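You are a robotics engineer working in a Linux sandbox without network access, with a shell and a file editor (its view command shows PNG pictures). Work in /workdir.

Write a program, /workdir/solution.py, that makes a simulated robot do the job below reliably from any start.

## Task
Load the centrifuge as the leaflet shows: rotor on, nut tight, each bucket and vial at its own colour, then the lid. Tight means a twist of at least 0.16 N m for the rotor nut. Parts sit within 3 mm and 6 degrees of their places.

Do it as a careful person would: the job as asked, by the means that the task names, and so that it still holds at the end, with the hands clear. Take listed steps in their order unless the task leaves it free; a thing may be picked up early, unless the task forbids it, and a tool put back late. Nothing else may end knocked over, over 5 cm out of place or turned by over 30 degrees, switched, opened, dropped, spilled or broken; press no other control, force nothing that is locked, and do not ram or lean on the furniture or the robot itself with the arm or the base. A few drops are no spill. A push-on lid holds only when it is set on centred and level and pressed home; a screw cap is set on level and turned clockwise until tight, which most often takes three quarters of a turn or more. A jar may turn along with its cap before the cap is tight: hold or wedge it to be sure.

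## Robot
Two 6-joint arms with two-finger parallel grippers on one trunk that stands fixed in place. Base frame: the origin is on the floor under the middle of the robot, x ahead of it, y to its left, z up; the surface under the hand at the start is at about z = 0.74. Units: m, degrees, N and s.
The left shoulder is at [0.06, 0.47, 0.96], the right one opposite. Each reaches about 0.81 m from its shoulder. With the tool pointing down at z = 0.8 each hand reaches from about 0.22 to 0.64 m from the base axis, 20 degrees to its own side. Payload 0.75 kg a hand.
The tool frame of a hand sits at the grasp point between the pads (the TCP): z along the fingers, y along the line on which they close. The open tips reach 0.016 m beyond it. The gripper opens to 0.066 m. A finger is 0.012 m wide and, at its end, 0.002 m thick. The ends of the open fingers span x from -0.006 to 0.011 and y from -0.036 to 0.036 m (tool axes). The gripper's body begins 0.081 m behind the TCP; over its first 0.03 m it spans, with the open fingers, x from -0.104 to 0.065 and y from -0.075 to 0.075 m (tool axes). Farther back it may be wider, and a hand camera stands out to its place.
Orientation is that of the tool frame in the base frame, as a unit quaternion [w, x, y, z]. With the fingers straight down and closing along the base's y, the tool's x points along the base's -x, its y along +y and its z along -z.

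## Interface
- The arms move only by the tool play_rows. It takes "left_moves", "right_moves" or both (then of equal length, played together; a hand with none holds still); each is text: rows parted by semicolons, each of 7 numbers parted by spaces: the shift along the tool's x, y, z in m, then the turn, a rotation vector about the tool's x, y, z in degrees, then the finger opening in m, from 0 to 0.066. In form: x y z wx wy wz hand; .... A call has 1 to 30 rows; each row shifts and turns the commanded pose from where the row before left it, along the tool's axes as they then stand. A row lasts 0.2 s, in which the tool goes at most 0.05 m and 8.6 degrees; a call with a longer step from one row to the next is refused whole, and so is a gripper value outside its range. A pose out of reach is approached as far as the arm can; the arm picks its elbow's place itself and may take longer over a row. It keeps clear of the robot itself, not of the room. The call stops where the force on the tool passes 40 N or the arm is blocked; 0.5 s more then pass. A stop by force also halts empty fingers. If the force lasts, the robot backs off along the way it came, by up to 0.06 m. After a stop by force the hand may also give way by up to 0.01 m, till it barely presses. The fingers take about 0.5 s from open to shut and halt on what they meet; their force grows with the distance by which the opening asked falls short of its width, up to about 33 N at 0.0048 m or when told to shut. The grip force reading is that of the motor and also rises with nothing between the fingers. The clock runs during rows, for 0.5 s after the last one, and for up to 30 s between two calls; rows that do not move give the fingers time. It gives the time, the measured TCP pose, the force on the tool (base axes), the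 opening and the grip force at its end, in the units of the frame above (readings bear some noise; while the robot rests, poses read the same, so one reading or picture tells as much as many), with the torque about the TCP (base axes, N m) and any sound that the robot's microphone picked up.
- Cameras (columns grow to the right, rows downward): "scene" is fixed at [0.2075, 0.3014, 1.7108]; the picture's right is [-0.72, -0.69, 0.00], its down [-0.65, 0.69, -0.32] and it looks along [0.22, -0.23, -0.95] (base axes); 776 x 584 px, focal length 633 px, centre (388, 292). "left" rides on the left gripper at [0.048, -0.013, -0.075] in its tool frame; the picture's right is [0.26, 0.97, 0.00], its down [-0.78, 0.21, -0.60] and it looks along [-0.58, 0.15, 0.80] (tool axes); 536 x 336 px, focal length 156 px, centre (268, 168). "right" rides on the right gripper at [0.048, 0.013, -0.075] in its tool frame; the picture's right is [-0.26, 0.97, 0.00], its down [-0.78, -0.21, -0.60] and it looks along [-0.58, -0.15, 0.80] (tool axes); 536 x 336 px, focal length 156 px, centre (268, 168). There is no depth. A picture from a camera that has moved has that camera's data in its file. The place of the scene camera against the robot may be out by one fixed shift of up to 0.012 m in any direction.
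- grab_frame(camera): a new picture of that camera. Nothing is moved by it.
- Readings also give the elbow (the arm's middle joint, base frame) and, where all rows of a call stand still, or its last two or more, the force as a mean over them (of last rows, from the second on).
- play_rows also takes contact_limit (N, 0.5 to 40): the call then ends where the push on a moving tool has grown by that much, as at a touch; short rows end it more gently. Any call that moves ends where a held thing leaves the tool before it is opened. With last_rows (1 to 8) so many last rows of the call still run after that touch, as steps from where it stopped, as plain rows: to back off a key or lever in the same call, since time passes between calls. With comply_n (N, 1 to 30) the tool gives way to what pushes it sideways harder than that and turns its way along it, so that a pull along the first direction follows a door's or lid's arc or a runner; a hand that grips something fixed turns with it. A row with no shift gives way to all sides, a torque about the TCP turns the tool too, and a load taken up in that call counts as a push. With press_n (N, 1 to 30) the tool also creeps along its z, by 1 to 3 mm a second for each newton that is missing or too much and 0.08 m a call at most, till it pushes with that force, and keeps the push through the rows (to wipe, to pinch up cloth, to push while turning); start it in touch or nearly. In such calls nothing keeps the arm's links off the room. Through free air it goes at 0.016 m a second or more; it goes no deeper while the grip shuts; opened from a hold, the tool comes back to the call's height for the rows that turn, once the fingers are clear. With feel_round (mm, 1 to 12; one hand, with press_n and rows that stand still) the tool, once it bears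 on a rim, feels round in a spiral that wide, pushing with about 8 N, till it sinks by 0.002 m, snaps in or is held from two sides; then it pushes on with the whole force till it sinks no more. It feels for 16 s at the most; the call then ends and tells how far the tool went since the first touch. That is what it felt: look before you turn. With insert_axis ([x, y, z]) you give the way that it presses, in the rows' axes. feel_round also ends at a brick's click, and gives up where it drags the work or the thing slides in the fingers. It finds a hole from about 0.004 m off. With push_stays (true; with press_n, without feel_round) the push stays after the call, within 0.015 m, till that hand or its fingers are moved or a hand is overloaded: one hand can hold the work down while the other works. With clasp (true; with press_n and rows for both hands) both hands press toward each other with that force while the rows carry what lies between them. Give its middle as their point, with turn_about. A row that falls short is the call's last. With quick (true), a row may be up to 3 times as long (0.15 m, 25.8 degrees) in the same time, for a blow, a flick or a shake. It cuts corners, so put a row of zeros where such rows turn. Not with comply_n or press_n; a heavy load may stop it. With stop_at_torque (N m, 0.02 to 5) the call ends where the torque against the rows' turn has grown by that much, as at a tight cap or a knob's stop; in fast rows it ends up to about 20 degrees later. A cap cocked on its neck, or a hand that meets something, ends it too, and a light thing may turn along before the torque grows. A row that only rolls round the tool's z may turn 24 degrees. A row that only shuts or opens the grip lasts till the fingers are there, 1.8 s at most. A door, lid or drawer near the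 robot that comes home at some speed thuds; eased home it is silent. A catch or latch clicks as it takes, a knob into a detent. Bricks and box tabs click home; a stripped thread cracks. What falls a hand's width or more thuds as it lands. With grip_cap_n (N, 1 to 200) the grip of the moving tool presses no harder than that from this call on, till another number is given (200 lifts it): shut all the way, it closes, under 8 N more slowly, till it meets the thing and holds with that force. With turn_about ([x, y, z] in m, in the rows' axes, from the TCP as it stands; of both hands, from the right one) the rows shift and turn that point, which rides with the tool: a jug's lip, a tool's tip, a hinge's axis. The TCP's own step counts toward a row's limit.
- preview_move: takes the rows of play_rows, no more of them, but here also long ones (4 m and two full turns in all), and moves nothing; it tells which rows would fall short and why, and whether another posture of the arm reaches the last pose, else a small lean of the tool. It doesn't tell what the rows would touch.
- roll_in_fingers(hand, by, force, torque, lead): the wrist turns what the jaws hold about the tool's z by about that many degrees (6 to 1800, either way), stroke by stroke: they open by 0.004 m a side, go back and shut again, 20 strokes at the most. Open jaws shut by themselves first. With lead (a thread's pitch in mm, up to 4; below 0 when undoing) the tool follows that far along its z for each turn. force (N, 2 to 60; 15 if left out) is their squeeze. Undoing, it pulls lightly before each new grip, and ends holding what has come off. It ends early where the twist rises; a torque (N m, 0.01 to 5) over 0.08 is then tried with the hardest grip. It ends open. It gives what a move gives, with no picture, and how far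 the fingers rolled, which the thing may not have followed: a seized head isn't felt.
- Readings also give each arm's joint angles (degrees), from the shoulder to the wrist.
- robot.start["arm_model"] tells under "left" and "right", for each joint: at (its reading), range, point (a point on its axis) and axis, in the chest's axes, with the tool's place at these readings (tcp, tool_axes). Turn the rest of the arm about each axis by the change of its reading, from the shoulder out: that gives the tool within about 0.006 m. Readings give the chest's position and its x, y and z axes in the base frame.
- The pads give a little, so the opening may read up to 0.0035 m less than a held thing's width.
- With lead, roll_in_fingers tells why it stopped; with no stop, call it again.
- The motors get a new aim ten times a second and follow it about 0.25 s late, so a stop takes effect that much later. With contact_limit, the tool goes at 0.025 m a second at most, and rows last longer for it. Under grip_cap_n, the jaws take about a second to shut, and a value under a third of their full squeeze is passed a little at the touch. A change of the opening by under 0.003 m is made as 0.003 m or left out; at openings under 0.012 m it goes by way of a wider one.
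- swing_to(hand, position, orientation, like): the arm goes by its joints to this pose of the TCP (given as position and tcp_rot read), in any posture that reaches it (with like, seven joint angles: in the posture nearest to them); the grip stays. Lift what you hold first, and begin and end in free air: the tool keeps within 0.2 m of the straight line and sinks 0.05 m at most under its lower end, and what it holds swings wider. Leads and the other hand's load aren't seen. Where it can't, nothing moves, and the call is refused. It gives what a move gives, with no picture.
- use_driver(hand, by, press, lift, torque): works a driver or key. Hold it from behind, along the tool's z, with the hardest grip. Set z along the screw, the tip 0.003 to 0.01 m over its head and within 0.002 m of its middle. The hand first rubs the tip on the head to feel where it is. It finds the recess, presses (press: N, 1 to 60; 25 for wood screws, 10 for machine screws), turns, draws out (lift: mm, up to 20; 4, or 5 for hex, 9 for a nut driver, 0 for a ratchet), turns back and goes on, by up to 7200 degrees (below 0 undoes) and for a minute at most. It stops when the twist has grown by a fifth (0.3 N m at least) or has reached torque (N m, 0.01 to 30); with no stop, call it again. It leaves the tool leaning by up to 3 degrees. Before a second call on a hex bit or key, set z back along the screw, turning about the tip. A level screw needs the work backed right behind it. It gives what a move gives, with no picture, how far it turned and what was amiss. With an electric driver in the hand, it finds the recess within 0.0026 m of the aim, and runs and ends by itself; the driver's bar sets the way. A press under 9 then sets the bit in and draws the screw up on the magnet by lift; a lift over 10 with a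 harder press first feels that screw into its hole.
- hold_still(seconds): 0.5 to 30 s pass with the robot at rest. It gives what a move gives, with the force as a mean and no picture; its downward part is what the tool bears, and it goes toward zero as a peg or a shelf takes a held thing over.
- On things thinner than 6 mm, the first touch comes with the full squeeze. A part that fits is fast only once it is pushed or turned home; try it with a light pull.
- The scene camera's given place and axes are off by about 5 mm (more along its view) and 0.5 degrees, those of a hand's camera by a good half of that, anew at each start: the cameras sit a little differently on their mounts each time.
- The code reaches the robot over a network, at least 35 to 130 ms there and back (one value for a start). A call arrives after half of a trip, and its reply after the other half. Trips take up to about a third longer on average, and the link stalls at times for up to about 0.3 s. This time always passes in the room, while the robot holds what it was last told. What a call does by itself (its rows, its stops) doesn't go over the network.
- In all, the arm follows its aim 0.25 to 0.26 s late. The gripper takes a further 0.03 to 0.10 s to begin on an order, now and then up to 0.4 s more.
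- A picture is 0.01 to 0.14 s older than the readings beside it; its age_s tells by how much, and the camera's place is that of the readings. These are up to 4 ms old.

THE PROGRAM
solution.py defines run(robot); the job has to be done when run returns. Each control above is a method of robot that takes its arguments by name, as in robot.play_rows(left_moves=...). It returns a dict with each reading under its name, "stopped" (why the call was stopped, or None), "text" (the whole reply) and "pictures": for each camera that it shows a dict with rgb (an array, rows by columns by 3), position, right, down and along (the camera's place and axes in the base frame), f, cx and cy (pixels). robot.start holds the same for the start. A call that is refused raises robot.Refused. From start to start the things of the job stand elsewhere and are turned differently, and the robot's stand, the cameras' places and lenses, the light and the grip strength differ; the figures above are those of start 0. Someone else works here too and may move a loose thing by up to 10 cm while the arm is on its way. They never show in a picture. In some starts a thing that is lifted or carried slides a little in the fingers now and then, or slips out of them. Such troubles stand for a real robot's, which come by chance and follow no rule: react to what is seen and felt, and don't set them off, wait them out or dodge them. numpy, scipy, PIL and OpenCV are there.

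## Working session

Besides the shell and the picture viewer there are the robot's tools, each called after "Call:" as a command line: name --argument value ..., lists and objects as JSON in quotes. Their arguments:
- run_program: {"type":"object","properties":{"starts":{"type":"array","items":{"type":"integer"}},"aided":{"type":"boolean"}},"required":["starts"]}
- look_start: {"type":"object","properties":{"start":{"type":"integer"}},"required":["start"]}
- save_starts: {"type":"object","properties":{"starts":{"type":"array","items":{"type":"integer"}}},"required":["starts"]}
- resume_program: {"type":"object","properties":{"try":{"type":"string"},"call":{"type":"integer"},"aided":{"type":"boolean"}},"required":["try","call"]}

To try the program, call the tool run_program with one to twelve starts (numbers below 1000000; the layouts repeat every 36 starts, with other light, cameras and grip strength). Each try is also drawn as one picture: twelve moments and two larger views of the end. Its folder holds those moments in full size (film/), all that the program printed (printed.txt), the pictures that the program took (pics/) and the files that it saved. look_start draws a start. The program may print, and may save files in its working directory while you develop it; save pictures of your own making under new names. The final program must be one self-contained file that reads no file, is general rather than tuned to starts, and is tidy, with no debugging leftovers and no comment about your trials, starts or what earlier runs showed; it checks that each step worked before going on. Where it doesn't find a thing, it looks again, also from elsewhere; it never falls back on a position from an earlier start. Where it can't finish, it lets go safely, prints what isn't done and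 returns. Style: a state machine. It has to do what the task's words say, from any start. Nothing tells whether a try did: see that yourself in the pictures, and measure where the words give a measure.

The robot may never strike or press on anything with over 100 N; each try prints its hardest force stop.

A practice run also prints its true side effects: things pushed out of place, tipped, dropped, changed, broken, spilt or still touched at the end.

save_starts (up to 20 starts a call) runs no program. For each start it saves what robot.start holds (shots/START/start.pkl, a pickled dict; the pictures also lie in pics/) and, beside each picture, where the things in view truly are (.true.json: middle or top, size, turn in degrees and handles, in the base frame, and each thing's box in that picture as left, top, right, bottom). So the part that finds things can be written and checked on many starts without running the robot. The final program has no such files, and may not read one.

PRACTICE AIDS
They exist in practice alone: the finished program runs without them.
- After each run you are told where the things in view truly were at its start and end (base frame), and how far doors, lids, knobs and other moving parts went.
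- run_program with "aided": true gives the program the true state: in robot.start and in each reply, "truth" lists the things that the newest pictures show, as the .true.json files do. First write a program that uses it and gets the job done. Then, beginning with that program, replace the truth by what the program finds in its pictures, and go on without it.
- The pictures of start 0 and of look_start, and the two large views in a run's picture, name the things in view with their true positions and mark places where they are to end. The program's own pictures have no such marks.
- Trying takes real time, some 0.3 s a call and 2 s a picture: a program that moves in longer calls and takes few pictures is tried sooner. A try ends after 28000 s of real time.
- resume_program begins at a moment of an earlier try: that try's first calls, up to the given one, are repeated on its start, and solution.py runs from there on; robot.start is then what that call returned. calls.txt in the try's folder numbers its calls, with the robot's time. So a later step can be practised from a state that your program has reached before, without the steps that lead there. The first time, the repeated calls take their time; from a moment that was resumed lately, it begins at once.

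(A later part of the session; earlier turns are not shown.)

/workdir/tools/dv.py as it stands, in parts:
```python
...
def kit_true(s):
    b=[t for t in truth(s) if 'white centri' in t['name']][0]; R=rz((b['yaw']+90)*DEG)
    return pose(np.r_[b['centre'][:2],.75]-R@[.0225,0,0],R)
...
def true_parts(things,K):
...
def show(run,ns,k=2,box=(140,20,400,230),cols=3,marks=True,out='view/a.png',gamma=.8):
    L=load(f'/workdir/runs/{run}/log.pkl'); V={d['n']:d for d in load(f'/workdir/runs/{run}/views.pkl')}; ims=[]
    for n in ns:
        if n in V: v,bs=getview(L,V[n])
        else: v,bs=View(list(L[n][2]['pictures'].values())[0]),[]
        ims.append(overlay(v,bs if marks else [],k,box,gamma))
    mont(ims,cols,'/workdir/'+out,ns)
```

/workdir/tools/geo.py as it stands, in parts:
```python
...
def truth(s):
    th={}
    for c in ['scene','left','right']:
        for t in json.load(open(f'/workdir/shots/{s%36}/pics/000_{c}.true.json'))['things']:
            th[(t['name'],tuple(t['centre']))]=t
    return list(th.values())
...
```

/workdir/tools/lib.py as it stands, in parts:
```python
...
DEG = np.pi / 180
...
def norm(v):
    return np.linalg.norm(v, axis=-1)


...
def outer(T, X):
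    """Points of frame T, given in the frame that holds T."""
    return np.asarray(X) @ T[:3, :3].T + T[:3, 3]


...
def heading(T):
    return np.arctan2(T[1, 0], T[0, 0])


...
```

```bash
cd /workdir && cat src/60_plan.py src/70_cell.py; cat build.py
```

```text
# ---------------------------------------------------------------- planning

LEANS = np.arange(-60, 66, 7.5) * DEG
HEADINGS = np.arange(36) * 10 * DEG
HOVER = .035
SURROUNDINGS = (Box((-.3, .9), (-1, 1), (-.1, TABLE)), Box((-.05, .6), (-.7, -.315), (-.1, .07)),
                Box((.27, .9), (-1, 1), (-.1, .4)))
# The tool's orientations on a part, in that part's frame, for every lean and heading.
HOLDS = np.array([[rz(h) @ ry(np.pi - lean) for h in HEADINGS] for lean in LEANS])

Grasp = namedtuple("Grasp", "arm hold opening target")


def holds_on(part):
    T = np.tile(np.eye(4), (*HOLDS.shape[:2], 1, 1))
    T[..., :3, :3], T[..., :3, 3] = HOLDS, EZ * part.grip_height - HOLDS @ PAD
    return T


def room(X, bodies):
    """Distance of points from the bodies and the surroundings."""
    out = np.min([solid.distance(X) for solid in SURROUNDINGS], 0)
    for body in bodies:
        near = np.ones(out.shape, bool) if isinstance(body, Kit) else norm(X - body.middle) < body.solids[0].radius + .06
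        out[near] = np.minimum(out[near], body.distance(X[near]))
    return out


def strain(arm, T):
    """How awkward tool poses are for an arm: infinite where it cannot take them or rise from them."""
    q, stretch = arm.postures(T)
    raised = T.copy()
    raised[..., 2, 3] += HOVER
    cost = (np.maximum(stretch - .55, 0) / .025) ** 2 + (np.maximum(25 * DEG - q[..., 4], 0) / (12 * DEG)) ** 2
    cost += (q[..., 3] / 1.2) ** 2 + (q[..., 5] / 2) ** 2 + (np.maximum(.3 - stretch, 0) / .04) ** 2
    within = ((q > JOINT_RANGE[:, 0]) & (q < JOINT_RANGE[:, 1])).all(-1)
    return np.where(within & (stretch < .596) & (arm.postures(raised)[1] < .601), cost, np.inf)


def hold_costs(arms, part, T, bodies, plays):
    """For a part at T, the cost of every hold with every arm, and the opening that goes with it."""
    tools = T @ holds_on(part)
    strains = np.array([strain(arm, tools) for arm in arms])
    usable = np.isfinite(strains).any(0) & (tools[..., 2, 2] < -.3)
    costs, openings = np.full(usable.shape, np.inf), np.zeros(usable.shape)
    for play in plays:
        todo = usable & (costs > 1.5)
        points, margins = gripper_points(part.width + 2 * play)
        X = points @ np.swapaxes(tools[todo][:, :3, :3], 1, 2) + tools[todo][:, None, :3, 3]
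        space = room(X, bodies)
        if part.solids[0].radius > part.width:
            space = np.minimum(space, part.solids[0].distance(inner(T, X)))
        spare = (space - margins).min(1)
        cost = np.where(spare > 0, 3 * np.maximum(1 - spare / .004, 0) ** 2 + 2 * (1 - play / plays[0]), np.inf)
        openings[todo] = np.where(cost < costs[todo], part.width + 2 * play, openings[todo])
        costs[todo] = np.minimum(cost, costs[todo])
    leaning = (np.where(LEANS < 0, LEANS * 1.5, LEANS - 10 * DEG) / (35 * DEG)) ** 2
    return strains + costs + leaning[:, None], openings


# ---------------------------------------------------------------- the work cell

def surface_points(part):
    return np.vstack([circle(tube.radius, z, 0)[::4, PLACE] for tube in part.solids for z in (tube.bottom, tube.top)])


class Cell:
    """The arms, the kit and the parts as they are known, with the moves that all steps share."""

    def __init__(self, robot):
        self.robot, self.kit, self.parts = robot, Kit(), []
        self.arms = [Arm(robot, side) for side in ("left", "right")]
        self.held, self.in_hand, self.active = None, None, None

    def bodies(self, *but):
        return [self.kit] + [part for part in self.parts if part not in but]

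    def landmarks(self):
        return [self.kit] + [part for part in self.parts if part.placed and part.kind == "rotor"]

    def look(self, arm, part=None, cov=None):
        """Take a picture with a hand, place it on the kit, and refine the pose of one part in it."""
        if self.held:
            self.held.T = arm.tool @ self.in_hand
        view = arm.picture(self.bodies())
        before, start = part and part.T, view.T
        fit = align(view, [body for body in self.landmarks() if body is not part], arm.camera_uncertainty()[1], part, cov)
        if fit.hits[0] >= max(25, .3 * fit.samples[0]):
            arm.learn(view, fit)
        else:
            view.T = start
        view.blockers[0].T = view.T @ inverse(arm.mount)
        return view, fit

    def look_in_hand(self, arm, view, slide=.001, swing=2 * DEG):
        """Measure how the held part sits in the fingers."""
        part, tool = self.held, view.T @ inverse(arm.mount)
        part.T = tool @ self.in_hand
        R, pad = tool[:3, :3], outer(tool, PAD)
        twist = lambda axis: np.r_[np.cross(axis, part.T[:3, 3] - pad), axis]
        spread = np.array([np.r_[R[:, 0], 0, 0, 0] * slide, np.r_[R[:, 2], 0, 0, 0] * slide, np.r_[R[:, 1], 0, 0, 0] * .0005,
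                           twist(R[:, 1]) * swing, twist(np.cross(R[:, 1], part.T[:3, 2])) * .7 * DEG,
                           twist(part.T[:3, 2]) * (2 * DEG if part.turns else 0)])
        fit = align(view, loose=part, loose_cov=spread.T @ spread)
        self.in_hand = inverse(tool) @ part.T
        return fit

    def clearance(self, arm, tools):
        points = gripper_points(arm.grip if not self.held else arm.opening)[0]
        if self.held:
            points = np.vstack([points, outer(self.in_hand, surface_points(self.held))])
        return room(np.array([outer(T, points) for T in tools]), self.bodies(self.held)).min(1)

    def raised(self, arm, T, level):
        """T lifted to a level, and drawn toward the shoulder as far as the arm's reach demands."""
        T = shifted(T, EZ * max(level - T[2, 3], 0))
        wrist = T[:3, 3] - T[:3, 2] * HAND - arm.root(arm.errors)[:3, 3]
        excess = norm(wrist[:2]) - np.sqrt(.595 ** 2 - wrist[2] ** 2)
        return shifted(T, -unit(wrist * [1, 1, 0]) * max(excess, 0))

    def travel(self, arm, goal, grip=None):
        """Go to a pose through free air, no higher than it takes to keep clear of things."""
        root, best = arm.root(arm.errors), None
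        for level in np.arange(.03, .31, .03):
            stops = [arm.tool, self.raised(arm, arm.tool, level), self.raised(arm, goal, level), goal]
            qs = arm.postures(np.array(stops))[0]
            spare = []
            for k, (a, b) in enumerate(zip(qs, qs[1:])):
                gaps = self.clearance(arm, [root @ forward(a + t * (b - a))[0] for t in np.linspace(0, 1, 25 if k == 1 else 7)])
                spare.append(gaps.min() - min(.028, (gaps[0] - .002, .028, gaps[-1] - .002)[k]))
            if best is None or min(spare) > best[0] + .002:
                best = min(spare), stops
            if min(spare) >= 0:
                break
        stops = best[1]
        vias = [T for T, before in zip(stops[1:3], stops) if min(norm(gap(before, T)), norm(gap(T, goal))) > .006]
        arm.sweep(*vias, goal, grip=grip)
"""build.py [extra.py] : joins src/*.py into solution.py (with an experiment appended if given) and lib.py"""
import glob,sys,re
src=''.join(open(f).read() for f in sorted(glob.glob('/workdir/src/*.py')))
open('/workdir/tools/lib.py','w').write(src)
if len(sys.argv)>1 and sys.argv[1]=='lib': sys.exit()
for f in sys.argv[1:]: src+='\n\n'+open(f).read()
open('/workdir/solution.py','w').write(src)
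```

```bash
cd /workdir && cat exp/harness.py exp/e1.py exp/e3.py tools/dv.py
```

```text
import pickle
np.set_printoptions(precision=2, suppress=True, linewidth=200)
class Rec:
    def __init__(s, robot):
        s._r, s.log, s.start, s.Refused = robot, [], robot.start, robot.Refused
        s.f = open('log.pkl', 'wb'); pickle.dump(('start', {}, robot.start), s.f); s.n = 0; s.last = robot.start
    def __getattr__(s, name):
        def call(**k):
            r = getattr(s._r, name)(**k); s.n += 1
            if 'time' in r: s.last = r
            pickle.dump((name, k, r), s.f); s.f.flush(); return r
        return call
def overlay(v,bodies,k=2,box=None,gamma=.8):
    im=cv2.resize((255*np.clip(v.rgb/255,0,1)**gamma).astype(np.uint8),None,fx=k,fy=k,interpolation=cv2.INTER_CUBIC)
    for i,b in enumerate(bodies):
        for u in (v.project(v.edges_of(b)[:,:3])+.5)*k-.5:
            if abs(u).max()<1e4: cv2.circle(im,(int(u[0]*16),int(u[1]*16)),8,[(255,255,0),(0,255,255),(255,0,255)][min(i,2)],-1,cv2.LINE_AA,4)
    return im
VIEWS=open('views.pkl','wb')
def dbg(rec,v,bodies,tag=''):
    pickle.dump(dict(n=rec.n,tag=tag,T=v.T,bodies=[(type(b).__name__,getattr(b,'colour',None),b.T,getattr(b,'opening',None)) for b in bodies],
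       blockers=[(type(b).__name__,getattr(b,'colour',None),b.T,getattr(b,'opening',None)) for b in v.blockers]),VIEWS); VIEWS.flush()
KINDS={'rotor':Rotor,'nut':Nut,'bucket':Bucket,'vial':Vial,'lid':Lid}
def true_parts(things):
    b=[t for t in things if 'white centri' in t['name']][0]; R=rz((b['yaw']+90)*DEG)
    K=pose(np.r_[b['centre'][:2],.75]-R@[.0225,0,0],R); out=[]
    for t in things:
        n=t['name'].split()
        if n[-1] in KINDS and 'size' in t:
            p=KINDS[n[-1]](None,n[0] if n[0] in COLOURS else None); p.info=t
            c=inner(K,np.array(t['centre'])); R=rz((t['yaw']+90)*DEG-heading(K)) if n[-1]=='rotor' else np.eye(3)
            p.T=pose(c-R[:,2]*p.height/2,R); out.append(p)
    return out
def setup(robot):
    rec=Rec(robot); c=Cell(rec)
    for a in c.arms: a.swing(a.rest)
    r=rec.grab_frame(camera='scene'); v=View(r['pictures']['scene']); base=find_kit(v,c.kit)
    tr=r['truth']; tr=tr['things'] if isinstance(tr,dict) else tr
    c.parts=true_parts(tr)
    for a in c.arms:
        a.base=base; m=a.mount; print(a.side,'mount',a.calibrate_mount(),gap(m,a.mount)*1000)
    return rec,c
def st(rec,a,tag,T=None):
    e=gap(T,a.tool) if T is not None else np.zeros(6)
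    print('%3d %-9s err'%(rec.n,tag),(e[:3]*1000).round(1),(e[3:]/DEG).round(1),'tr',(a.trail/DEG).round(1),'F',a.force,'op',a.opening)
def look(rec,c,a,part=None,cov=None,tag=''):
    t0=a.tool; p0=part.T if part else None
    v,f=c.look(a,part,cov); e=gap(t0,a.tool)
    s='%3d  look %d/%d d'%(rec.n,f.hits[0],f.samples[0])+str((e[:3]*1000).round(1))+str((e[3:]/DEG).round(1))+' sd'+str((np.sqrt(np.diag(f.cov))[:3]*1000).round(1))
    if part: s+=' part %d/%d '%(f.hits[1],f.samples[1])+str((gap(p0,part.T)[:3]*1000).round(1))+' %.1f'%(gap(p0,part.T)[5]/DEG)
    if c.held:
        h0=c.in_hand; f=c.look_in_hand(a,v); e=gap(h0,c.in_hand); s+=' held %d/%d '%(f.hits[1],f.samples[1])+str((e[:3]*1000).round(1))+str((e[3:]/DEG).round(1))
    print(s); dbg(rec,v,c.landmarks()+[p for p in (part,c.held) if p],tag)
def best(c,p,G,arms):
    O=c.bodies(p); A,op=hold_costs(arms,p,p.T,O,(.007,.003)); B,_=hold_costs(arms,p,G,O,(.003,)); H=holds_on(p)
    if p.turns:
        B2=np.roll(B,18,2); C=A+np.minimum(B,B2); i=np.unravel_index(np.argmin(C),C.shape); tgt=G if B[i]<=B2[i] else G@pose(R=rz(np.pi))
    else:
        C=A+B.min(2)[...,None]; i=np.unravel_index(np.argmin(C),C.shape); k=np.argmin(B[i[:2]]); tgt=G@pose(R=rz(HEADINGS[k]-HEADINGS[i[2]]))
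    assert np.isfinite(C[i])
    print('##',p,arms[i[0]].side,'lean',LEANS[i[1]]/DEG,'cost',C[i].round(1))
    return Grasp(arms[i[0]],H[i[1:]],op[i[1:]],tgt)
def pick(rec,c,p,g):
    a=g.arm
    if c.active not in(None,a): c.travel(c.active,c.active.base@c.active.rest)
    c.active=a
    cov=lambda s:variances([s,s,.0003],[.002,.002,.05 if p.turns else 0])
    c.travel(a,shifted(p.T@g.hold,EZ*.05),grip=g.opening+.01); look(rec,c,a,p,cov(.004))
    T=shifted(p.T@g.hold,EZ*.022); a.move(T,grip=g.opening); st(rec,a,'above',T); look(rec,c,a,p,cov(.002))
    T=p.T@g.hold; a.move(T,pace=.006); st(rec,a,'down',T); look(rec,c,a,p,cov(.001))
    T=p.T@g.hold
    if norm(gap(T,a.tool)[:3])>.001: a.move(T,pace=.006); st(rec,a,'down2',T)
    a.set_grip(0); st(rec,a,'shut',T); look(rec,c,a,p,cov(.002))
    c.held,c.in_hand=p,inverse(a.tool)@p.T; print('    hold err',gap(inverse(g.hold),c.in_hand)*1000)
    T=shifted(a.tool,EZ*.045); a.move(T,pace=.006); st(rec,a,'lift',T); look(rec,c,a,tag='held')
def place(rec,c,p,g,entry,rest=0.,off=(0,0,0),tries=4,deep=.008):
    a=g.arm; at=lambda h:shifted(g.target,EZ*h+off)@inverse(c.in_hand)
    c.travel(a,at(entry+.035)); st(rec,a,'hover',at(entry+.035)); look(rec,c,a)
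    for t in range(tries):
        for h in(.018,.011,.005):
            T=at(entry+h); a.move(T,pace=.005); st(rec,a,'h%.3f'%h,T)
            if h!=.011: look(rec,c,a)
        T=at(entry-deep); a.move(T,pace=.004,free=False); st(rec,a,'in',T); look(rec,c,a); e=gap(g.target,p.T); print('    part at',e[:3]*1000,tilt(p.T)/DEG)
        if e[2]<entry-deep/2: break
        a.move(at(entry+.025))
    else: return False
    T=at(rest); a.move(T,pace=.004,free=False); st(rec,a,'down',T); look(rec,c,a); print('    part at',gap(g.target,p.T)*1000); return True
def release(rec,c,p,g):
    a=g.arm; a.set_grip(p.width+.008); c.held=None; p.placed=True; p.T=g.target
    T=shifted(a.tool,EZ*.04); a.move(T); st(rec,a,'up',T); look(rec,c,a,p,variances([.002]*3,[.02,.02,.03 if p.turns else 0])); print('    ends at',gap(g.target,p.T)*1000)
def run(robot):
    rec,c=setup(robot); get=lambda k,col=None:[p for p in c.parts if p.kind==k and p.colour==col and not p.placed][0]
    p=get('rotor'); g=best(c,p,pose((*SPINDLE,SEAT)),c.arms); pick(rec,c,p,g); assert place(rec,c,p,g,.019); release(rec,c,p,g)
    p=get('rotor nut'); g=best(c,p,pose((*SPINDLE,SEAT+.024)),c.arms); pick(rec,c,p,g); place(rec,c,p,g,.011,.0,tries=1)
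    print(rec.n)
    for k in range(2):
        r=rec.roll_in_fingers(hand=g.arm.side,by=360,lead=1.5,torque=.25); print(r['text'][:1200] if k==0 else r['text'][-500:]); rec.grab_frame(camera=g.arm.side)
import sys,pickle,json,time
sys.path.insert(0,'/workdir/tools')
from lib import *
import lib
from mont import mont
from geo import truth,start
np.set_printoptions(precision=2,suppress=True,linewidth=200)
def kit_true(s):
    b=[t for t in truth(s) if 'white centri' in t['name']][0]; R=rz((b['yaw']+90)*DEG)
    return pose(np.r_[b['centre'][:2],.75]-R@[.0225,0,0],R)
def overlay(v,bodies,k=1,box=None,gamma=.8,pts=None):
    im=cv2.resize((255*np.clip(v.rgb/255,0,1)**gamma).astype(np.uint8),None,fx=k,fy=k,interpolation=cv2.INTER_CUBIC)
    P=[v.project(v.edges_of(b)[:,:3]) for b in bodies]+([pts] if pts is not None else [])
    for i,U in enumerate(P):
        for u in (U+.5)*k-.5:
            if abs(u).max()<1e4: cv2.circle(im,(int(u[0]*16),int(u[1]*16)),8 if k<3 else 14,[(255,255,0),(0,255,255),(255,0,255)][min(i,2)],-1,cv2.LINE_AA,4)
    if box is not None:
        x0,y0,x1,y1=[int(b) for b in box]; out=np.zeros(((y1-y0)*k,(x1-x0)*k,3),np.uint8); c=im[max(0,y0*k):max(0,y1*k),max(0,x0*k):max(0,x1*k)]
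        out[max(0,-y0*k):max(0,-y0*k)+c.shape[0],max(0,-x0*k):max(0,-x0*k)+c.shape[1]]=c; im=out
    return im
KINDS={'rotor':Rotor,'nut':Nut,'bucket':Bucket,'vial':Vial,'lid':Lid}
def true_parts(things,K):
    out=[]
    for t in things:
        n=t['name'].split()
        if n[-1] in KINDS and 'size' in t:
            p=KINDS[n[-1]](None,n[0] if n[0] in COLOURS else None); p.info=t
            c=inner(K,np.array(t['centre'])); R=rz((t['yaw']+90)*DEG-heading(K)) if n[-1]=='rotor' else np.eye(3)
            p.T=pose(c-R[:,2]*p.height/2,R); out.append(p)
    return out
class Fake:
    class Refused(Exception): pass
    def __init__(s,st): s.start=st
def load(path):
    out=[]
    with open(path,'rb') as f:
        while True:
            try: out.append(pickle.load(f))
            except Exception: return out
def mk(d):
    n,col,T,op=d
    if n=='Kit': return Kit()
    if n=='Fingers': return Fingers(T,op)
    return getattr(lib,n)(T,col)
def getview(L,d):
    v=View(list(L[d['n']][2]['pictures'].values())[0]); v.T=d['T']; v.blockers=[mk(b) for b in d['blockers']]
    bs=[]
    for b in d['bodies']:
        same=[x for x,y in zip(v.blockers,d['blockers']) if y[0]==b[0] and np.allclose(y[2],b[2])]
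        bs.append(same[0] if same else mk(b))
    return v,bs
def show(run,ns,k=2,box=(140,20,400,230),cols=3,marks=True,out='view/a.png',gamma=.8):
    L=load(f'/workdir/runs/{run}/log.pkl'); V={d['n']:d for d in load(f'/workdir/runs/{run}/views.pkl')}; ims=[]
    for n in ns:
        if n in V: v,bs=getview(L,V[n])
        else: v,bs=View(list(L[n][2]['pictures'].values())[0]),[]
        ims.append(overlay(v,bs if marks else [],k,box,gamma))
    mont(ims,cols,'/workdir/'+out,ns)
```

View /workdir/start0/pics/000_scene.png

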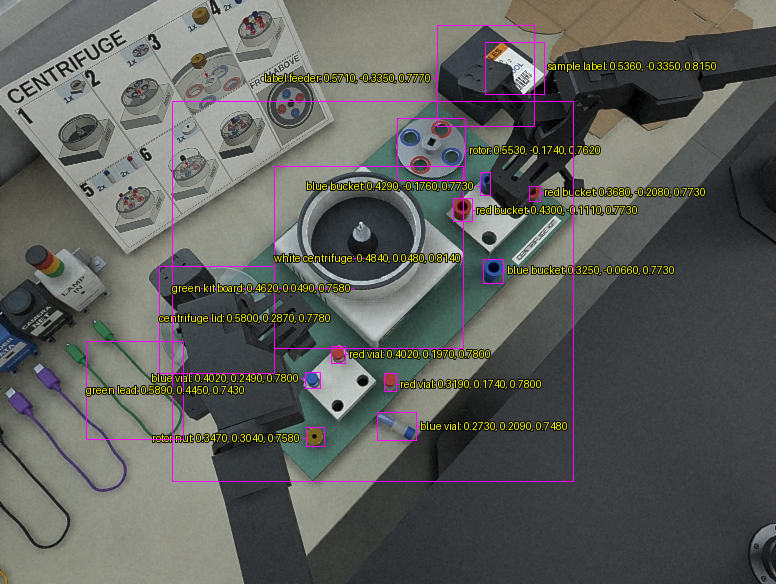

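```bash
cd /workdir && ls runs/009_start31 runs/009_start31/film && cat runs/009_start31/printed.txt | cut -c1-260 && cat runs/009_start31/calls.txt | tail -30 | cut -c1-200; cat tools/mont.py
```

```text
runs/009_start31:
calls.txt
film
film.png
log.pkl
pics
printed.txt
solution.py
views.pkl

runs/009_start31/film:
00_0s.png
01_4s.png
02_16s.png
03_23s.png
04_29s.png
05_34s.png
06_45s.png
07_51s.png
08_58s.png
09_64s.png
10_186s.png
11_186s.png
left mount True [-0.94 -5.42 -1.32 -0.89  0.07  2.17]
right mount True [ 0.04 -0.12  2.58 -0.24  0.44  0.96]
## rotor right lean 7.499999999999999 cost 0.0
  7  look 27/32 d[-8.5 -1.3  0.1][ 0.6 -0.8 -0.5] sd[1.  0.8 0.5] part 487/510 [3.3 0.1 0. ] 0.5
  8 above     err [ 0.8  0.5 -1.3] [-0.  -0.2  0. ] tr [-0.3  0.3  0.5 -0.4 -0.3 -0.4] F [-9.6 -2.   2.5] op 0.0461
  9  look 25/25 d[ 0.  -0.2 -0.2][-0.  -0.1 -0. ] sd[0.7 0.5 0.3] part 506/518 [ 0.1 -0.1  0. ] -0.0
 10 down      err [-0.5  1.2 -0.3] [ 0.1  0.  -0. ] tr [-0.2  0.3  0.6 -0.2 -0.4 -0.3] F [2.7 1.  4.3] op 0.0461
 11  look 22/23 d[0. 0. 0.][0. 0. 0.] sd[0.6 0.4 0.3] part 441/460 [ 0.1 -0.   0.1] -0.0
 12 down2     err [-1.3 -0.1 -1.3] [ 0.1  0.3 -0. ] tr [-0.3  0.4  0.8 -0.1 -0.4 -0.4] F [-8.4 -0.1  2.9] op 0.0461
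 13 shut      err [-1.7 -0.4 -1.3] [-0.   0.5 -0.1] tr [-0.3  0.4  0.8 -0.1 -0.4 -0.4] F [-10.1  -0.6   2.2] op 0.031
 14  look 20/20 d[0. 0. 0.][0. 0. 0.] sd[0.9 0.4 0.3] part 388/408 [-0.2 -0.1  0. ] -0.1
    hold err [-1.89 -0.28 -1.07  2.01 -8.06  0.19]
 15 lift      err [-0.8 -2.  -2.4] [-0.5  0.9 -0.2] tr [-0.3  0.9  0.2 -0.5  0.7 -0.1] F [ 0.6  0.2 -8.1] op 0.031
 16  look 7/7 d[0. 0. 0.][0. 0. 0.] sd[1.2 0.9 1. ] held 386/409 [-0.1  0.1 -0.2][ 0.  -0.6  0.2]
 17 hover     err [-2.6  5.3 -2.2] [ 0.1 -0.5  0.3] tr [ 0.4  0.8  0.8 -0.7 -0.4  0.3] F [2.1 1.7 1.4] op 0.031
 18  look 192/240 d[-0.2  1.9  1.1][ 0.4 -0.3  0.2] sd[0.6 0.2 0.2] held 360/408 [ 0.   0.1 -0. ][-0.1  0.  -0.1]
 19 h0.018    err [ 2.4 -3.7  0.4] [-0.3 -0.1 -0.2] tr [-0.   0.8  0.8 -1.  -0.2  0.2] F [0.4 0.5 0.8] op 0.031
 20  look 185/242 d[-0.2  0.1 -0.2][0.  0.  0.1] sd[0.4 0.2 0.2] held 362/408 [ 0.   0.1 -0.1][-0.1  0.1 -0. ]
 21 h0.011    err [ 0.5  0.2 -0.6] [-0.1  0.1 -0.1] tr [-0.   1.1  0.3 -1.   0.1  0.3] F [1.7 0.6 2.9] op 0.031
 22 h0.005    err [-1.3 -0.3 -4.7] [0.  0.1 0.1] tr [ 0.   1.1  1.3 -1.  -0.8  0.3] F [6.7 4.5 0. ] op 0.031
 23  look 171/244 d[0.5 0.3 0.4][ 0. -0. -0.] sd[0.4 0.2 0.2] held 372/408 [ 0. -0.  0.][0. 0. 0.]
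 24 in        err [-0.6  0.3  5.2] [0.1 0.  0. ] tr [ 0.   1.1  1.3 -1.  -0.8  0.3] F [-0.6 -0.3  1.2] op 0.031
 25  look 163/241 d[-0.  -0.2 -0.3][-0.1  0.   0. ] sd[0.4 0.2 0.2] held 372/408 [-0.  0. -0.][-0. -0. -0.]
    part at [-0.62  0.11 15.83] 0.10271660468212039
 27 h0.018    err [2.2 1.5 2.2] [ 0.3 -0.3  0.1] tr [-0.   1.   0.3 -0.9  0.2  0.1] F [1.  0.9 1.8] op 0.031
 28  look 184/244 d[-0.3  0.1  0.3][ 0.  0. -0.] sd[0.5 0.2 0.2] held 358/408 [-0.  0. -0.][-0.1 -0.1  0. ]
 29 h0.011    err [-0.9  1.5 -1.8] [-0.1 -0.1  0. ] tr [ 0.2  1.1  0.4 -1.1 -0.1  0.4] F [-2.5 -1.  -0.1] op 0.031
 30 h0.005    err [-1.6  0.1  0.5] [ 0.2  0.4 -0.1] tr [ 0.2  1.   0.5 -0.6  0.2  0.3] F [2.  2.4 1.7] op 0.031
 31  look 177/256 d[ 0.2  0.1 -0.1][ 0.1 -0.   0.1] sd[0.4 0.2 0.2] held 357/408 [-0.  0.  0.][ 0.1 -0.   0. ]
 32 in        err [-0.2 -0.7  1.3] [ 0.2 -0.3  0.2] tr [ 0.2  1.   0.5 -0.6  0.2  0.3] F [1.1 2.  2.2] op 0.031
 33  look 159/227 d[ 0.1  0.2 -0.1][-0.  0. -0.] sd[0.4 0.2 0.2] held 364/408 [-0. -0.  0.][ 0. -0.  0.]
    part at [ 0.13 -0.45 12.26] 0.353381528950123
 34 down      err [-0.1  0.1  1.1] [ 0.  -0.4  0.3] tr [ 0.2  1.   0.5 -0.6  0.2  0.3] F [0.6 1.1 2.8] op 0.031
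 35  look 131/208 d[ 0.1 -0.2 -0.1][-0. -0.  0.] sd[0.4 0.2 0.2] held 381/409 [ 0. -0.  0.][ 0.1 -0.   0. ]
    part at [ 0.2  -0.14  1.03 -1.07 -7.74  4.76]
 37 up        err [ 0.1 -0.3  3.7] [ 0.1 -0.3  0.1] tr [ 0.2  0.6  0.5 -0.7  0.3  0.2] F [ 3.4  1.9 -4.9] op 0.04
 38  look 229/317 d[-0.3 -0.2  0.3][-0. -0.  0.] sd[0.4 0.2 0.2] part 515/516 [-0.2  0.1 -0.1] 0.2
    ends at [-0.16  0.12 -0.07  1.74 -5.87  4.09]
## rotor nut right lean 29.999999999999996 cost 1.3
 40  look 131/152 d[ 1.5  1.3 -1.4][-0.4  0.  -0.1] sd[0.2 0.2 0.2] part 33/45 [-2.1 -1.  -0.1] 0.0
 41 above     err [ 0.3 -3.6 -3.9] [-0.3  0.2  0. ] tr [-0.   1.4  0.9 -1.2 -0.1  0.4] F [2.  4.6 1.9] op 0.04
 42  look 102/130 d[-0.3 -0.   0.1][0.  0.1 0. ] sd[0.1 0.2 0.2] part 0/0 [0. 0. 0.] 0.0
 43 down      err [ 1.8 -0.7  4.3] [ 0.6 -0.2 -0.2] tr [-0.2  0.6  1.7 -1.5 -0.7  0.8] F [ -5.5 -12.8   3.6] op 0.04
 44  look 62/91 d[-0.3  0.  -0.1][-0.   0.1 -0. ] sd[0.1 0.2 0.2] part 0/14 [0. 0. 0.] 0.0
 45 down2     err [-1.3  0.3  0.6] [-0.2  0.   0. ] tr [-0.1  0.6  1.6 -1.5 -0.4  0.8] F [ -4.8 -12.3   2.1] op 0.04
 46 shut      err [-1.6  0.4  0.5] [-0.4  0.2  0.3] tr [-0.1  0.6  1.6 -1.5 -0.4  0.8] F [ -6.3 -15.9   2.1] op 0.0243
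 47  look 65/87 d[ 0.1 -0.1 -0.1][-0.1  0.1  0. ] sd[0.1 0.2 0.2] part 7/10 [-0.2  0.4  0. ] 0.0
    hold err [-1.01 -0.7   1.   -0.76 -8.99  5.94]
 48 lift      err [-1.9  1.  -1.5] [-0.1  0.4  0.3] tr [ 0.   0.9  1.2 -0.8 -0.1  0.2] F [ 1.   1.6 -7.4] op 0.0243
 49  look 126/134 d[0.3 0.1 0.5][-0.1 -0.1 -0. ] sd[0.2 0.3 0.2] held 19/46 [-0.   0.2  0.2][-0.1 -0.2  0.1]
 50 hover     err [ 3.6 -0.7  9.9] [ 0.5 -1.  -0.3] tr [-0.1  0.3  0.5 -1.3  0.3  0.7] F [11.2  7.4 -0.6] op 0.0243
 51  look 576/693 d[-0.3 -0.6 -0.2][ 0.1 -0.2 -0.1] sd[0.2 0.2 0.2] held 20/46 [-0.2  0.1  0. ][-0.  -0.1  0. ]
 52 h0.018    err [-1.5  1.  -2.2] [ 0.4 -0.   0.2] tr [-0.1  0.3  1.1 -0.7 -0.5  0.1] F [1.2 1.  3.3] op 0.0243
 53  look 592/707 d[ 0.1 -0.  -0.2][ 0.  -0.1 -0. ] sd[0.1 0.1 0.1] held 20/46 [-0.   0.   0.1][-0.  -0.2  0. ]
 54 h0.011    err [-0.  -0.8 -1. ] [-0.3  0.1 -0.2] tr [-0.   0.4  1.  -1.2 -0.3  0.7] F [-8.9 -6.3  0. ] op 0.0243
 55 h0.005    err [ 0.   0.8 -0.1] [-0.1  0.   0.3] tr [ 0.   0.5  0.8 -1.1 -0.1  0.4] F [0.9 1.1 3.3] op 0.0243
 56  look 586/693 d[-0.1 -0.1  0.3][ 0.   0.  -0.1] sd[0.1 0.1 0.1] held 21/46 [-0.   0.2  0. ][-0.   0.4  0. ]
 57 in        err [0.8 0.3 2.1] [ 0.2 -0.1 -0.2] tr [ 0.   0.5  0.8 -1.1 -0.1  0.4] F [-0.3 -0.9  6.6] op 0.0243
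 58  look 532/661 d[-0.1  0.2 -0. ][-0. -0.  0.] sd[0.1 0.1 0.1] held 20/46 [-0.2  0.   0.1][-0.  -0.3  0. ]
    part at [0.94 0.71 5.16] 0.5964683718066723
 59 down      err [1.  0.6 5. ] [ 0.5 -0.6 -0.2] tr [ 0.   0.5  0.8 -1.1 -0.1  0.4] F [-7.1 -4.5  9.5] op 0.0243
 60  look 534/661 d[-0.2 -0.1  0. ][-0.1 -0.   0. ] sd[0.1 0.1 0.1] held 21/47 [-0.1 -0.   0.1][-0.  -0.2  0. ]
    part at [  1.1    0.77   5.03  10.25 -13.4   -3.36]
60
time: 142.0
left_position: [0.2992, 0.4606, 1.0466]
left_tcp_rot: [-0.006, 0.0, 1.0, 0.002]
left_ft_force: [-0.8, -0.5, -0.2]
left_mean force: [0.18, 0.02, 0.09]
left_ft_torque: [-0.03, 0.0, 0.01]
left_opening: 0.0659
left_finger_force: 0.1
left_joint angles: [2.5, -22.1, 0.0, 114.8, -0.2, 88.1, 2.5]
left_elbow: [0.0028, 0.472, 1.26]
right_position: [0.5078, -0.1486, 0.8761]
right_tcp_rot: [-0.094, 0.925, 0.3, 0.216]
right_ft_force: [-2.7, 0.2, 0.1]
right_mean force: [-2.47, -0.81, 0.15]
right_ft_torque: [-0.08, -0.19, -0.06]
right_opening: 0.0221
right_finger_force: 12.9
right_joint angles: [34.5, 28.5, 0.0, 89.7, 5.7, 34.9, 174.7]
right_elbow: [0.2209, -0.3591, 1.195]
chest position: [0.0003, -0.0001, 0.96]
chest axes: [[1.0, 0.0, -0.0001], [0.0, 1.0, -0.0001], [0.0001, 0.0001, 1.0]]
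fingers rolled: 154.0
strokes: 5
stopped: the grip shut on nothing
t_tcp_rot: [0.108, 0.339, 0.915, 0.189]
right_ft_force: [2.4, 2.0, 4.0]
right_ft_torque: [-0.2, 0.17, 0.01]
right_opening: 0.0659
right_finger_force: 0.2
right_joint angles: [34.7, 29.3, 0.0, 87.1, 3.6, 38.7, 72.9]
right_elbow: [0.2231, -0.3569, 1.193]
chest position: [-0.0, -0.0002, 0.96]
chest axes: [[1.0, 0.0, 0.0002], [0.0, 1.0, 0.0], [-0.0002, 0.0, 1.0]]
stopped: the force on the tool changed by as much as was asked; the commanded pose is now the measured one
fingers rolled: 13.0
strokes: 1
35 36.4 s grab_frame
36 38.6 s play_rows
37 40.4 s play_rows
38 40.5 s grab_frame
39 45.4 s play_rows
40 45.5 s grab_frame
41 47.0 s play_rows
42 47.1 s grab_frame
43 48.8 s play_rows
44 48.9 s grab_frame
45 50.0 s play_rows
46 51.2 s play_rows
47 51.3 s grab_frame
48 53.8 s play_rows
49 53.8 s grab_frame
50 57.6 s play_rows
51 57.7 s grab_frame
52 59.9 s play_rows
53 60.0 s grab_frame
54 61.1 s play_rows
55 62.3 s play_rows
56 62.4 s grab_frame
57 64.2 s play_rows
58 64.3 s grab_frame
59 65.6 s play_rows
60 65.7 s grab_frame
61 142.0 s roll_in_fingers
62 142.1 s grab_frame
63 185.6 s roll_in_fingers
64 185.7 s grab_frame
import sys, numpy as np
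from PIL import Image, ImageDraw
def mont(ims, cols, out, labels=None, scale=1):
    ims=[Image.fromarray(np.ascontiguousarray(i)) if isinstance(i,np.ndarray) else i for i in ims]
    if scale!=1: ims=[i.resize((int(i.width*scale),int(i.height*scale)),Image.BICUBIC) for i in ims]
    w=max(i.width for i in ims);h=max(i.height for i in ims)
    rows=(len(ims)+cols-1)//cols
    M=Image.new('RGB',(w*cols,h*rows))
    for k,i in enumerate(ims):
        i=i.convert('RGB').copy()
        ImageDraw.Draw(i).text((3,3),str(labels[k] if labels else k),fill='yellow')
        M.paste(i,((k%cols)*w,(k//cols)*h))
    M.save(out)
if __name__=='__main__':
    mont([Image.open(f) for f in sys.argv[3:]],int(sys.argv[1]),sys.argv[2],[f.split('/')[-1] for f in sys.argv[3:]])
```

```bash
cd /workdir && python build.py lib && python -c "
import sys; sys.path.insert(0,'tools')
from dv import *
show('009_start31',[40,42,44,49,56,60],k=4,box=(200,90,340,200),cols=3)
"
```

```text
(no output)
```

View /workdir/view/a.png

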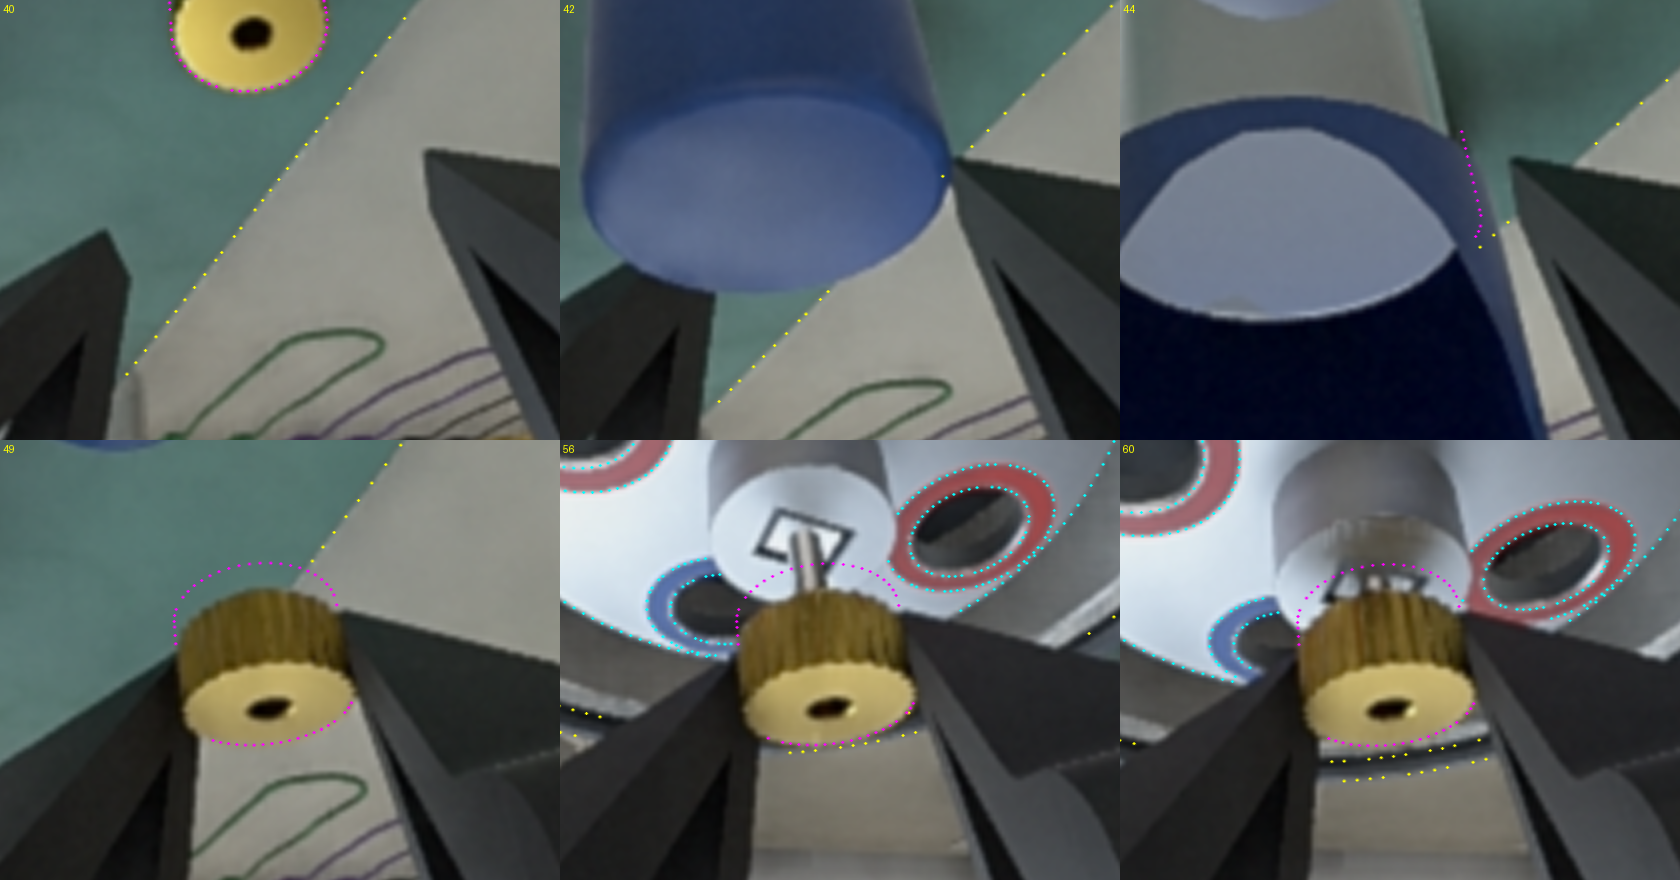

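```bash
cd /workdir && python -c "
import sys; sys.path.insert(0,'tools')
from dv import *
for s in range(36):
    K=kit_true(s); sp=outer(K,[.035,0,0]); 
    d=[norm(sp[:2]-[.06,y]) for y in (.47,-.47)]
    odd=[]
    for p in true_parts(truth(s),K):
        t=p.info
        if t.get('tilt',0)>3 or any('tilt' in k or 'lying' in str(v) for k,v in t.items()): odd.append((str(p),{k:v for k,v in t.items() if k not in('name','box','centre','size')}))
    print(s,'yaw %5.1f'%(heading(K)/DEG),sp[:2].round(3),np.round(d,3),len(odd))
print(json.dumps(truth(0),indent=0)[:200].replace('\n',''))
for t in truth(4): print(t)
"
```

```text
0 yaw  -1.0 [0.5  0.05] [0.61 0.68] 11
1 yaw  -2.0 [0.54 0.05] [0.64 0.71] 11
2 yaw   0.0 [0.53 0.  ] [0.67 0.67] 11
3 yaw   4.0 [0.49 0.07] [0.59 0.7 ] 11
4 yaw   5.0 [0.57 0.01] [0.68 0.7 ] 11
5 yaw   0.0 [0.55 0.  ] [0.68 0.68] 11
6 yaw   1.0 [0.55 0.07] [0.63 0.73] 11
7 yaw   0.0 [0.48 0.05] [0.59 0.67] 11
8 yaw  -2.0 [ 0.47 -0.04] [0.66 0.6 ] 11
9 yaw  -6.0 [0.57 0.02] [0.68 0.71] 11
10 yaw   1.0 [ 0.53 -0.01] [0.67 0.66] 11
11 yaw  -6.0 [0.49 0.1 ] [0.56 0.72] 11
12 yaw   1.0 [ 0.49 -0.04] [0.67 0.61] 11
13 yaw  -2.0 [0.49 0.06] [0.6  0.68] 11
14 yaw   0.0 [0.48 0.05] [0.59 0.67] 11
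15 yaw   4.0 [0.47 0.05] [0.58 0.67] 11
16 yaw   5.0 [0.54 0.11] [0.6  0.75] 11
17 yaw   0.0 [0.51 0.19] [0.53 0.8 ] 11
18 yaw   5.0 [0.47 0.16] [0.52 0.75] 11
19 yaw   4.0 [ 0.46 -0.09] [0.69 0.55] 11
20 yaw  -4.0 [0.5  0.07] [0.6  0.69] 11
21 yaw  -4.0 [0.51 0.07] [0.6 0.7] 11
22 yaw  -1.0 [0.47 0.15] [0.52 0.75] 11
23 yaw   1.0 [ 0.62 -0.04] [0.76 0.71] 11
24 yaw  -2.0 [0.51 0.06] [0.61 0.69] 11
25 yaw  -1.0 [0.48 0.06] [0.59 0.68] 11
26 yaw  -1.0 [0.53 0.09] [0.6  0.73] 11
27 yaw  -6.0 [0.53 0.11] [0.59 0.75] 11
28 yaw  -1.0 [0.48 0.05] [0.6  0.67] 11
29 yaw   2.0 [ 0.49 -0.14] [0.74 0.55] 11
30 yaw   0.0 [0.54 0.11] [0.6  0.75] 11
31 yaw   1.0 [ 0.5  -0.15] [0.76 0.55] 11
32 yaw   1.0 [ 0.54 -0.05] [0.7  0.64] 11
33 yaw   1.0 [ 0.53 -0.03] [0.68 0.65] 11
34 yaw   1.0 [ 0.53 -0.01] [0.67 0.66] 11
35 yaw  -1.0 [0.53 0.15] [0.57 0.78] 11
[{"name": "white centrifuge","centre": [0.484,0.048,0.814],"size": [0.2,0.225,0.128],"yaw": -91.0,"tilt": 0,"foot_top_z": [0.75,0.878],"box": [282,72,399,196]},{"name": "rot
{'name': 'white centrifuge', 'centre': [0.554, 0.01, 0.814], 'size': [0.2, 0.225, 0.128], 'yaw': -85.0, 'tilt': 0, 'foot_top_z': [0.75, 0.878], 'box': [299, 111, 411, 220]}
{'name': 'rotor', 'centre': [0.636, -0.184, 0.762], 'size': [0.118, 0.118, 0.024], 'yaw': -50.0, 'tilt': 0, 'foot_top_z': [0.75, 0.774], 'box': [258, 177, 296, 205]}
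{'name': 'red bucket', 'centre': [0.515, -0.154, 0.773], 'size': [0.029, 0.029, 0.046], 'yaw': 95.0, 'tilt': 0, 'foot_top_z': [0.75, 0.796], 'box': [274, 158, 286, 173]}
{'name': 'red vial', 'centre': [0.457, 0.15, 0.78], 'size': [0.018, 0.018, 0.06], 'yaw': 95.0, 'tilt': 0, 'foot_top_z': [0.75, 0.81]}
{'name': 'red bucket', 'centre': [0.432, -0.236, 0.773], 'size': [0.029, 0.029, 0.046], 'yaw': -112.0, 'tilt': 0, 'foot_top_z': [0.75, 0.796], 'box': [232, 132, 246, 150]}
{'name': 'red vial', 'centre': [0.348, 0.169, 0.77], 'size': [0.018, 0.018, 0.06], 'yaw': 147.0, 'tilt': 0, 'foot_top_z': [0.74, 0.8], 'box': [437, 44, 480, 59]}
{'name': 'blue bucket', 'centre': [0.52, -0.219, 0.773], 'size': [0.029, 0.029, 0.046], 'yaw': 95.0, 'tilt': 0, 'foot_top_z': [0.75, 0.796], 'box': [250, 163, 261, 178]}
{'name': 'blue vial', 'centre': [0.367, 0.216, 0.78], 'size': [0.018, 0.018, 0.06], 'yaw': -70.0, 'tilt': 0, 'foot_top_z': [0.75, 0.81], 'box': [467, 52, 518, 66]}
{'name': 'blue bucket', 'centre': [0.351, -0.133, 0.753], 'size': [0.029, 0.029, 0.046], 'yaw': 175.0, 'tilt': 83, 'foot_top_z': [0.736, 0.771], 'box': [270, 77, 285, 104]}
{'name': 'blue vial', 'centre': [0.453, 0.202, 0.78], 'size': [0.018, 0.018, 0.06], 'yaw': 95.0, 'tilt': 0, 'foot_top_z': [0.75, 0.81], 'box': [446, 107, 475, 116]}
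{'name': 'centrifuge lid', 'centre': [0.581, 0.224, 0.778], 'size': [0.172, 0.172, 0.057], 'yaw': 95.0, 'tilt': 0, 'foot_top_z': [0.75, 0.807], 'box': [411, 177, 460, 190]}
{'name': 'rotor nut', 'centre': [0.375, 0.305, 0.752], 'size': [0.026, 0.026, 0.016], 'yaw': 160.0, 'tilt': 48, 'foot_top_z': [0.733, 0.771], 'box': [518, 41, 536, 60]}
{'name': 'green kit board', 'centre': [0.531, 0.008, 0.758], 'size': [0.6, 0.32, 0.036], 'yaw': -85.0, 'tilt': 0, 'foot_top_z': [0.74, 0.776], 'box': [211, 32, 530, 210]}
{'name': 'sample label', 'centre': [0.586, -0.385, 0.815], 'size': [0.095, 0.095, 0.0], 'yaw': -90.0, 'tilt': 0, 'foot_top_z': [0.814, 0.816], 'box': [182, 192, 226, 214]}
{'name': 'green lead', 'centre': [0.639, 0.395, 0.743], 'corners': [[0.565, 0.414, 0.742], [0.567, 0.372, 0.742], [0.731, 0.369, 0.747], [0.731, 0.421, 0.747]], 'top_z': 0.748, 'box': [464, 176, 493, 191]}
```

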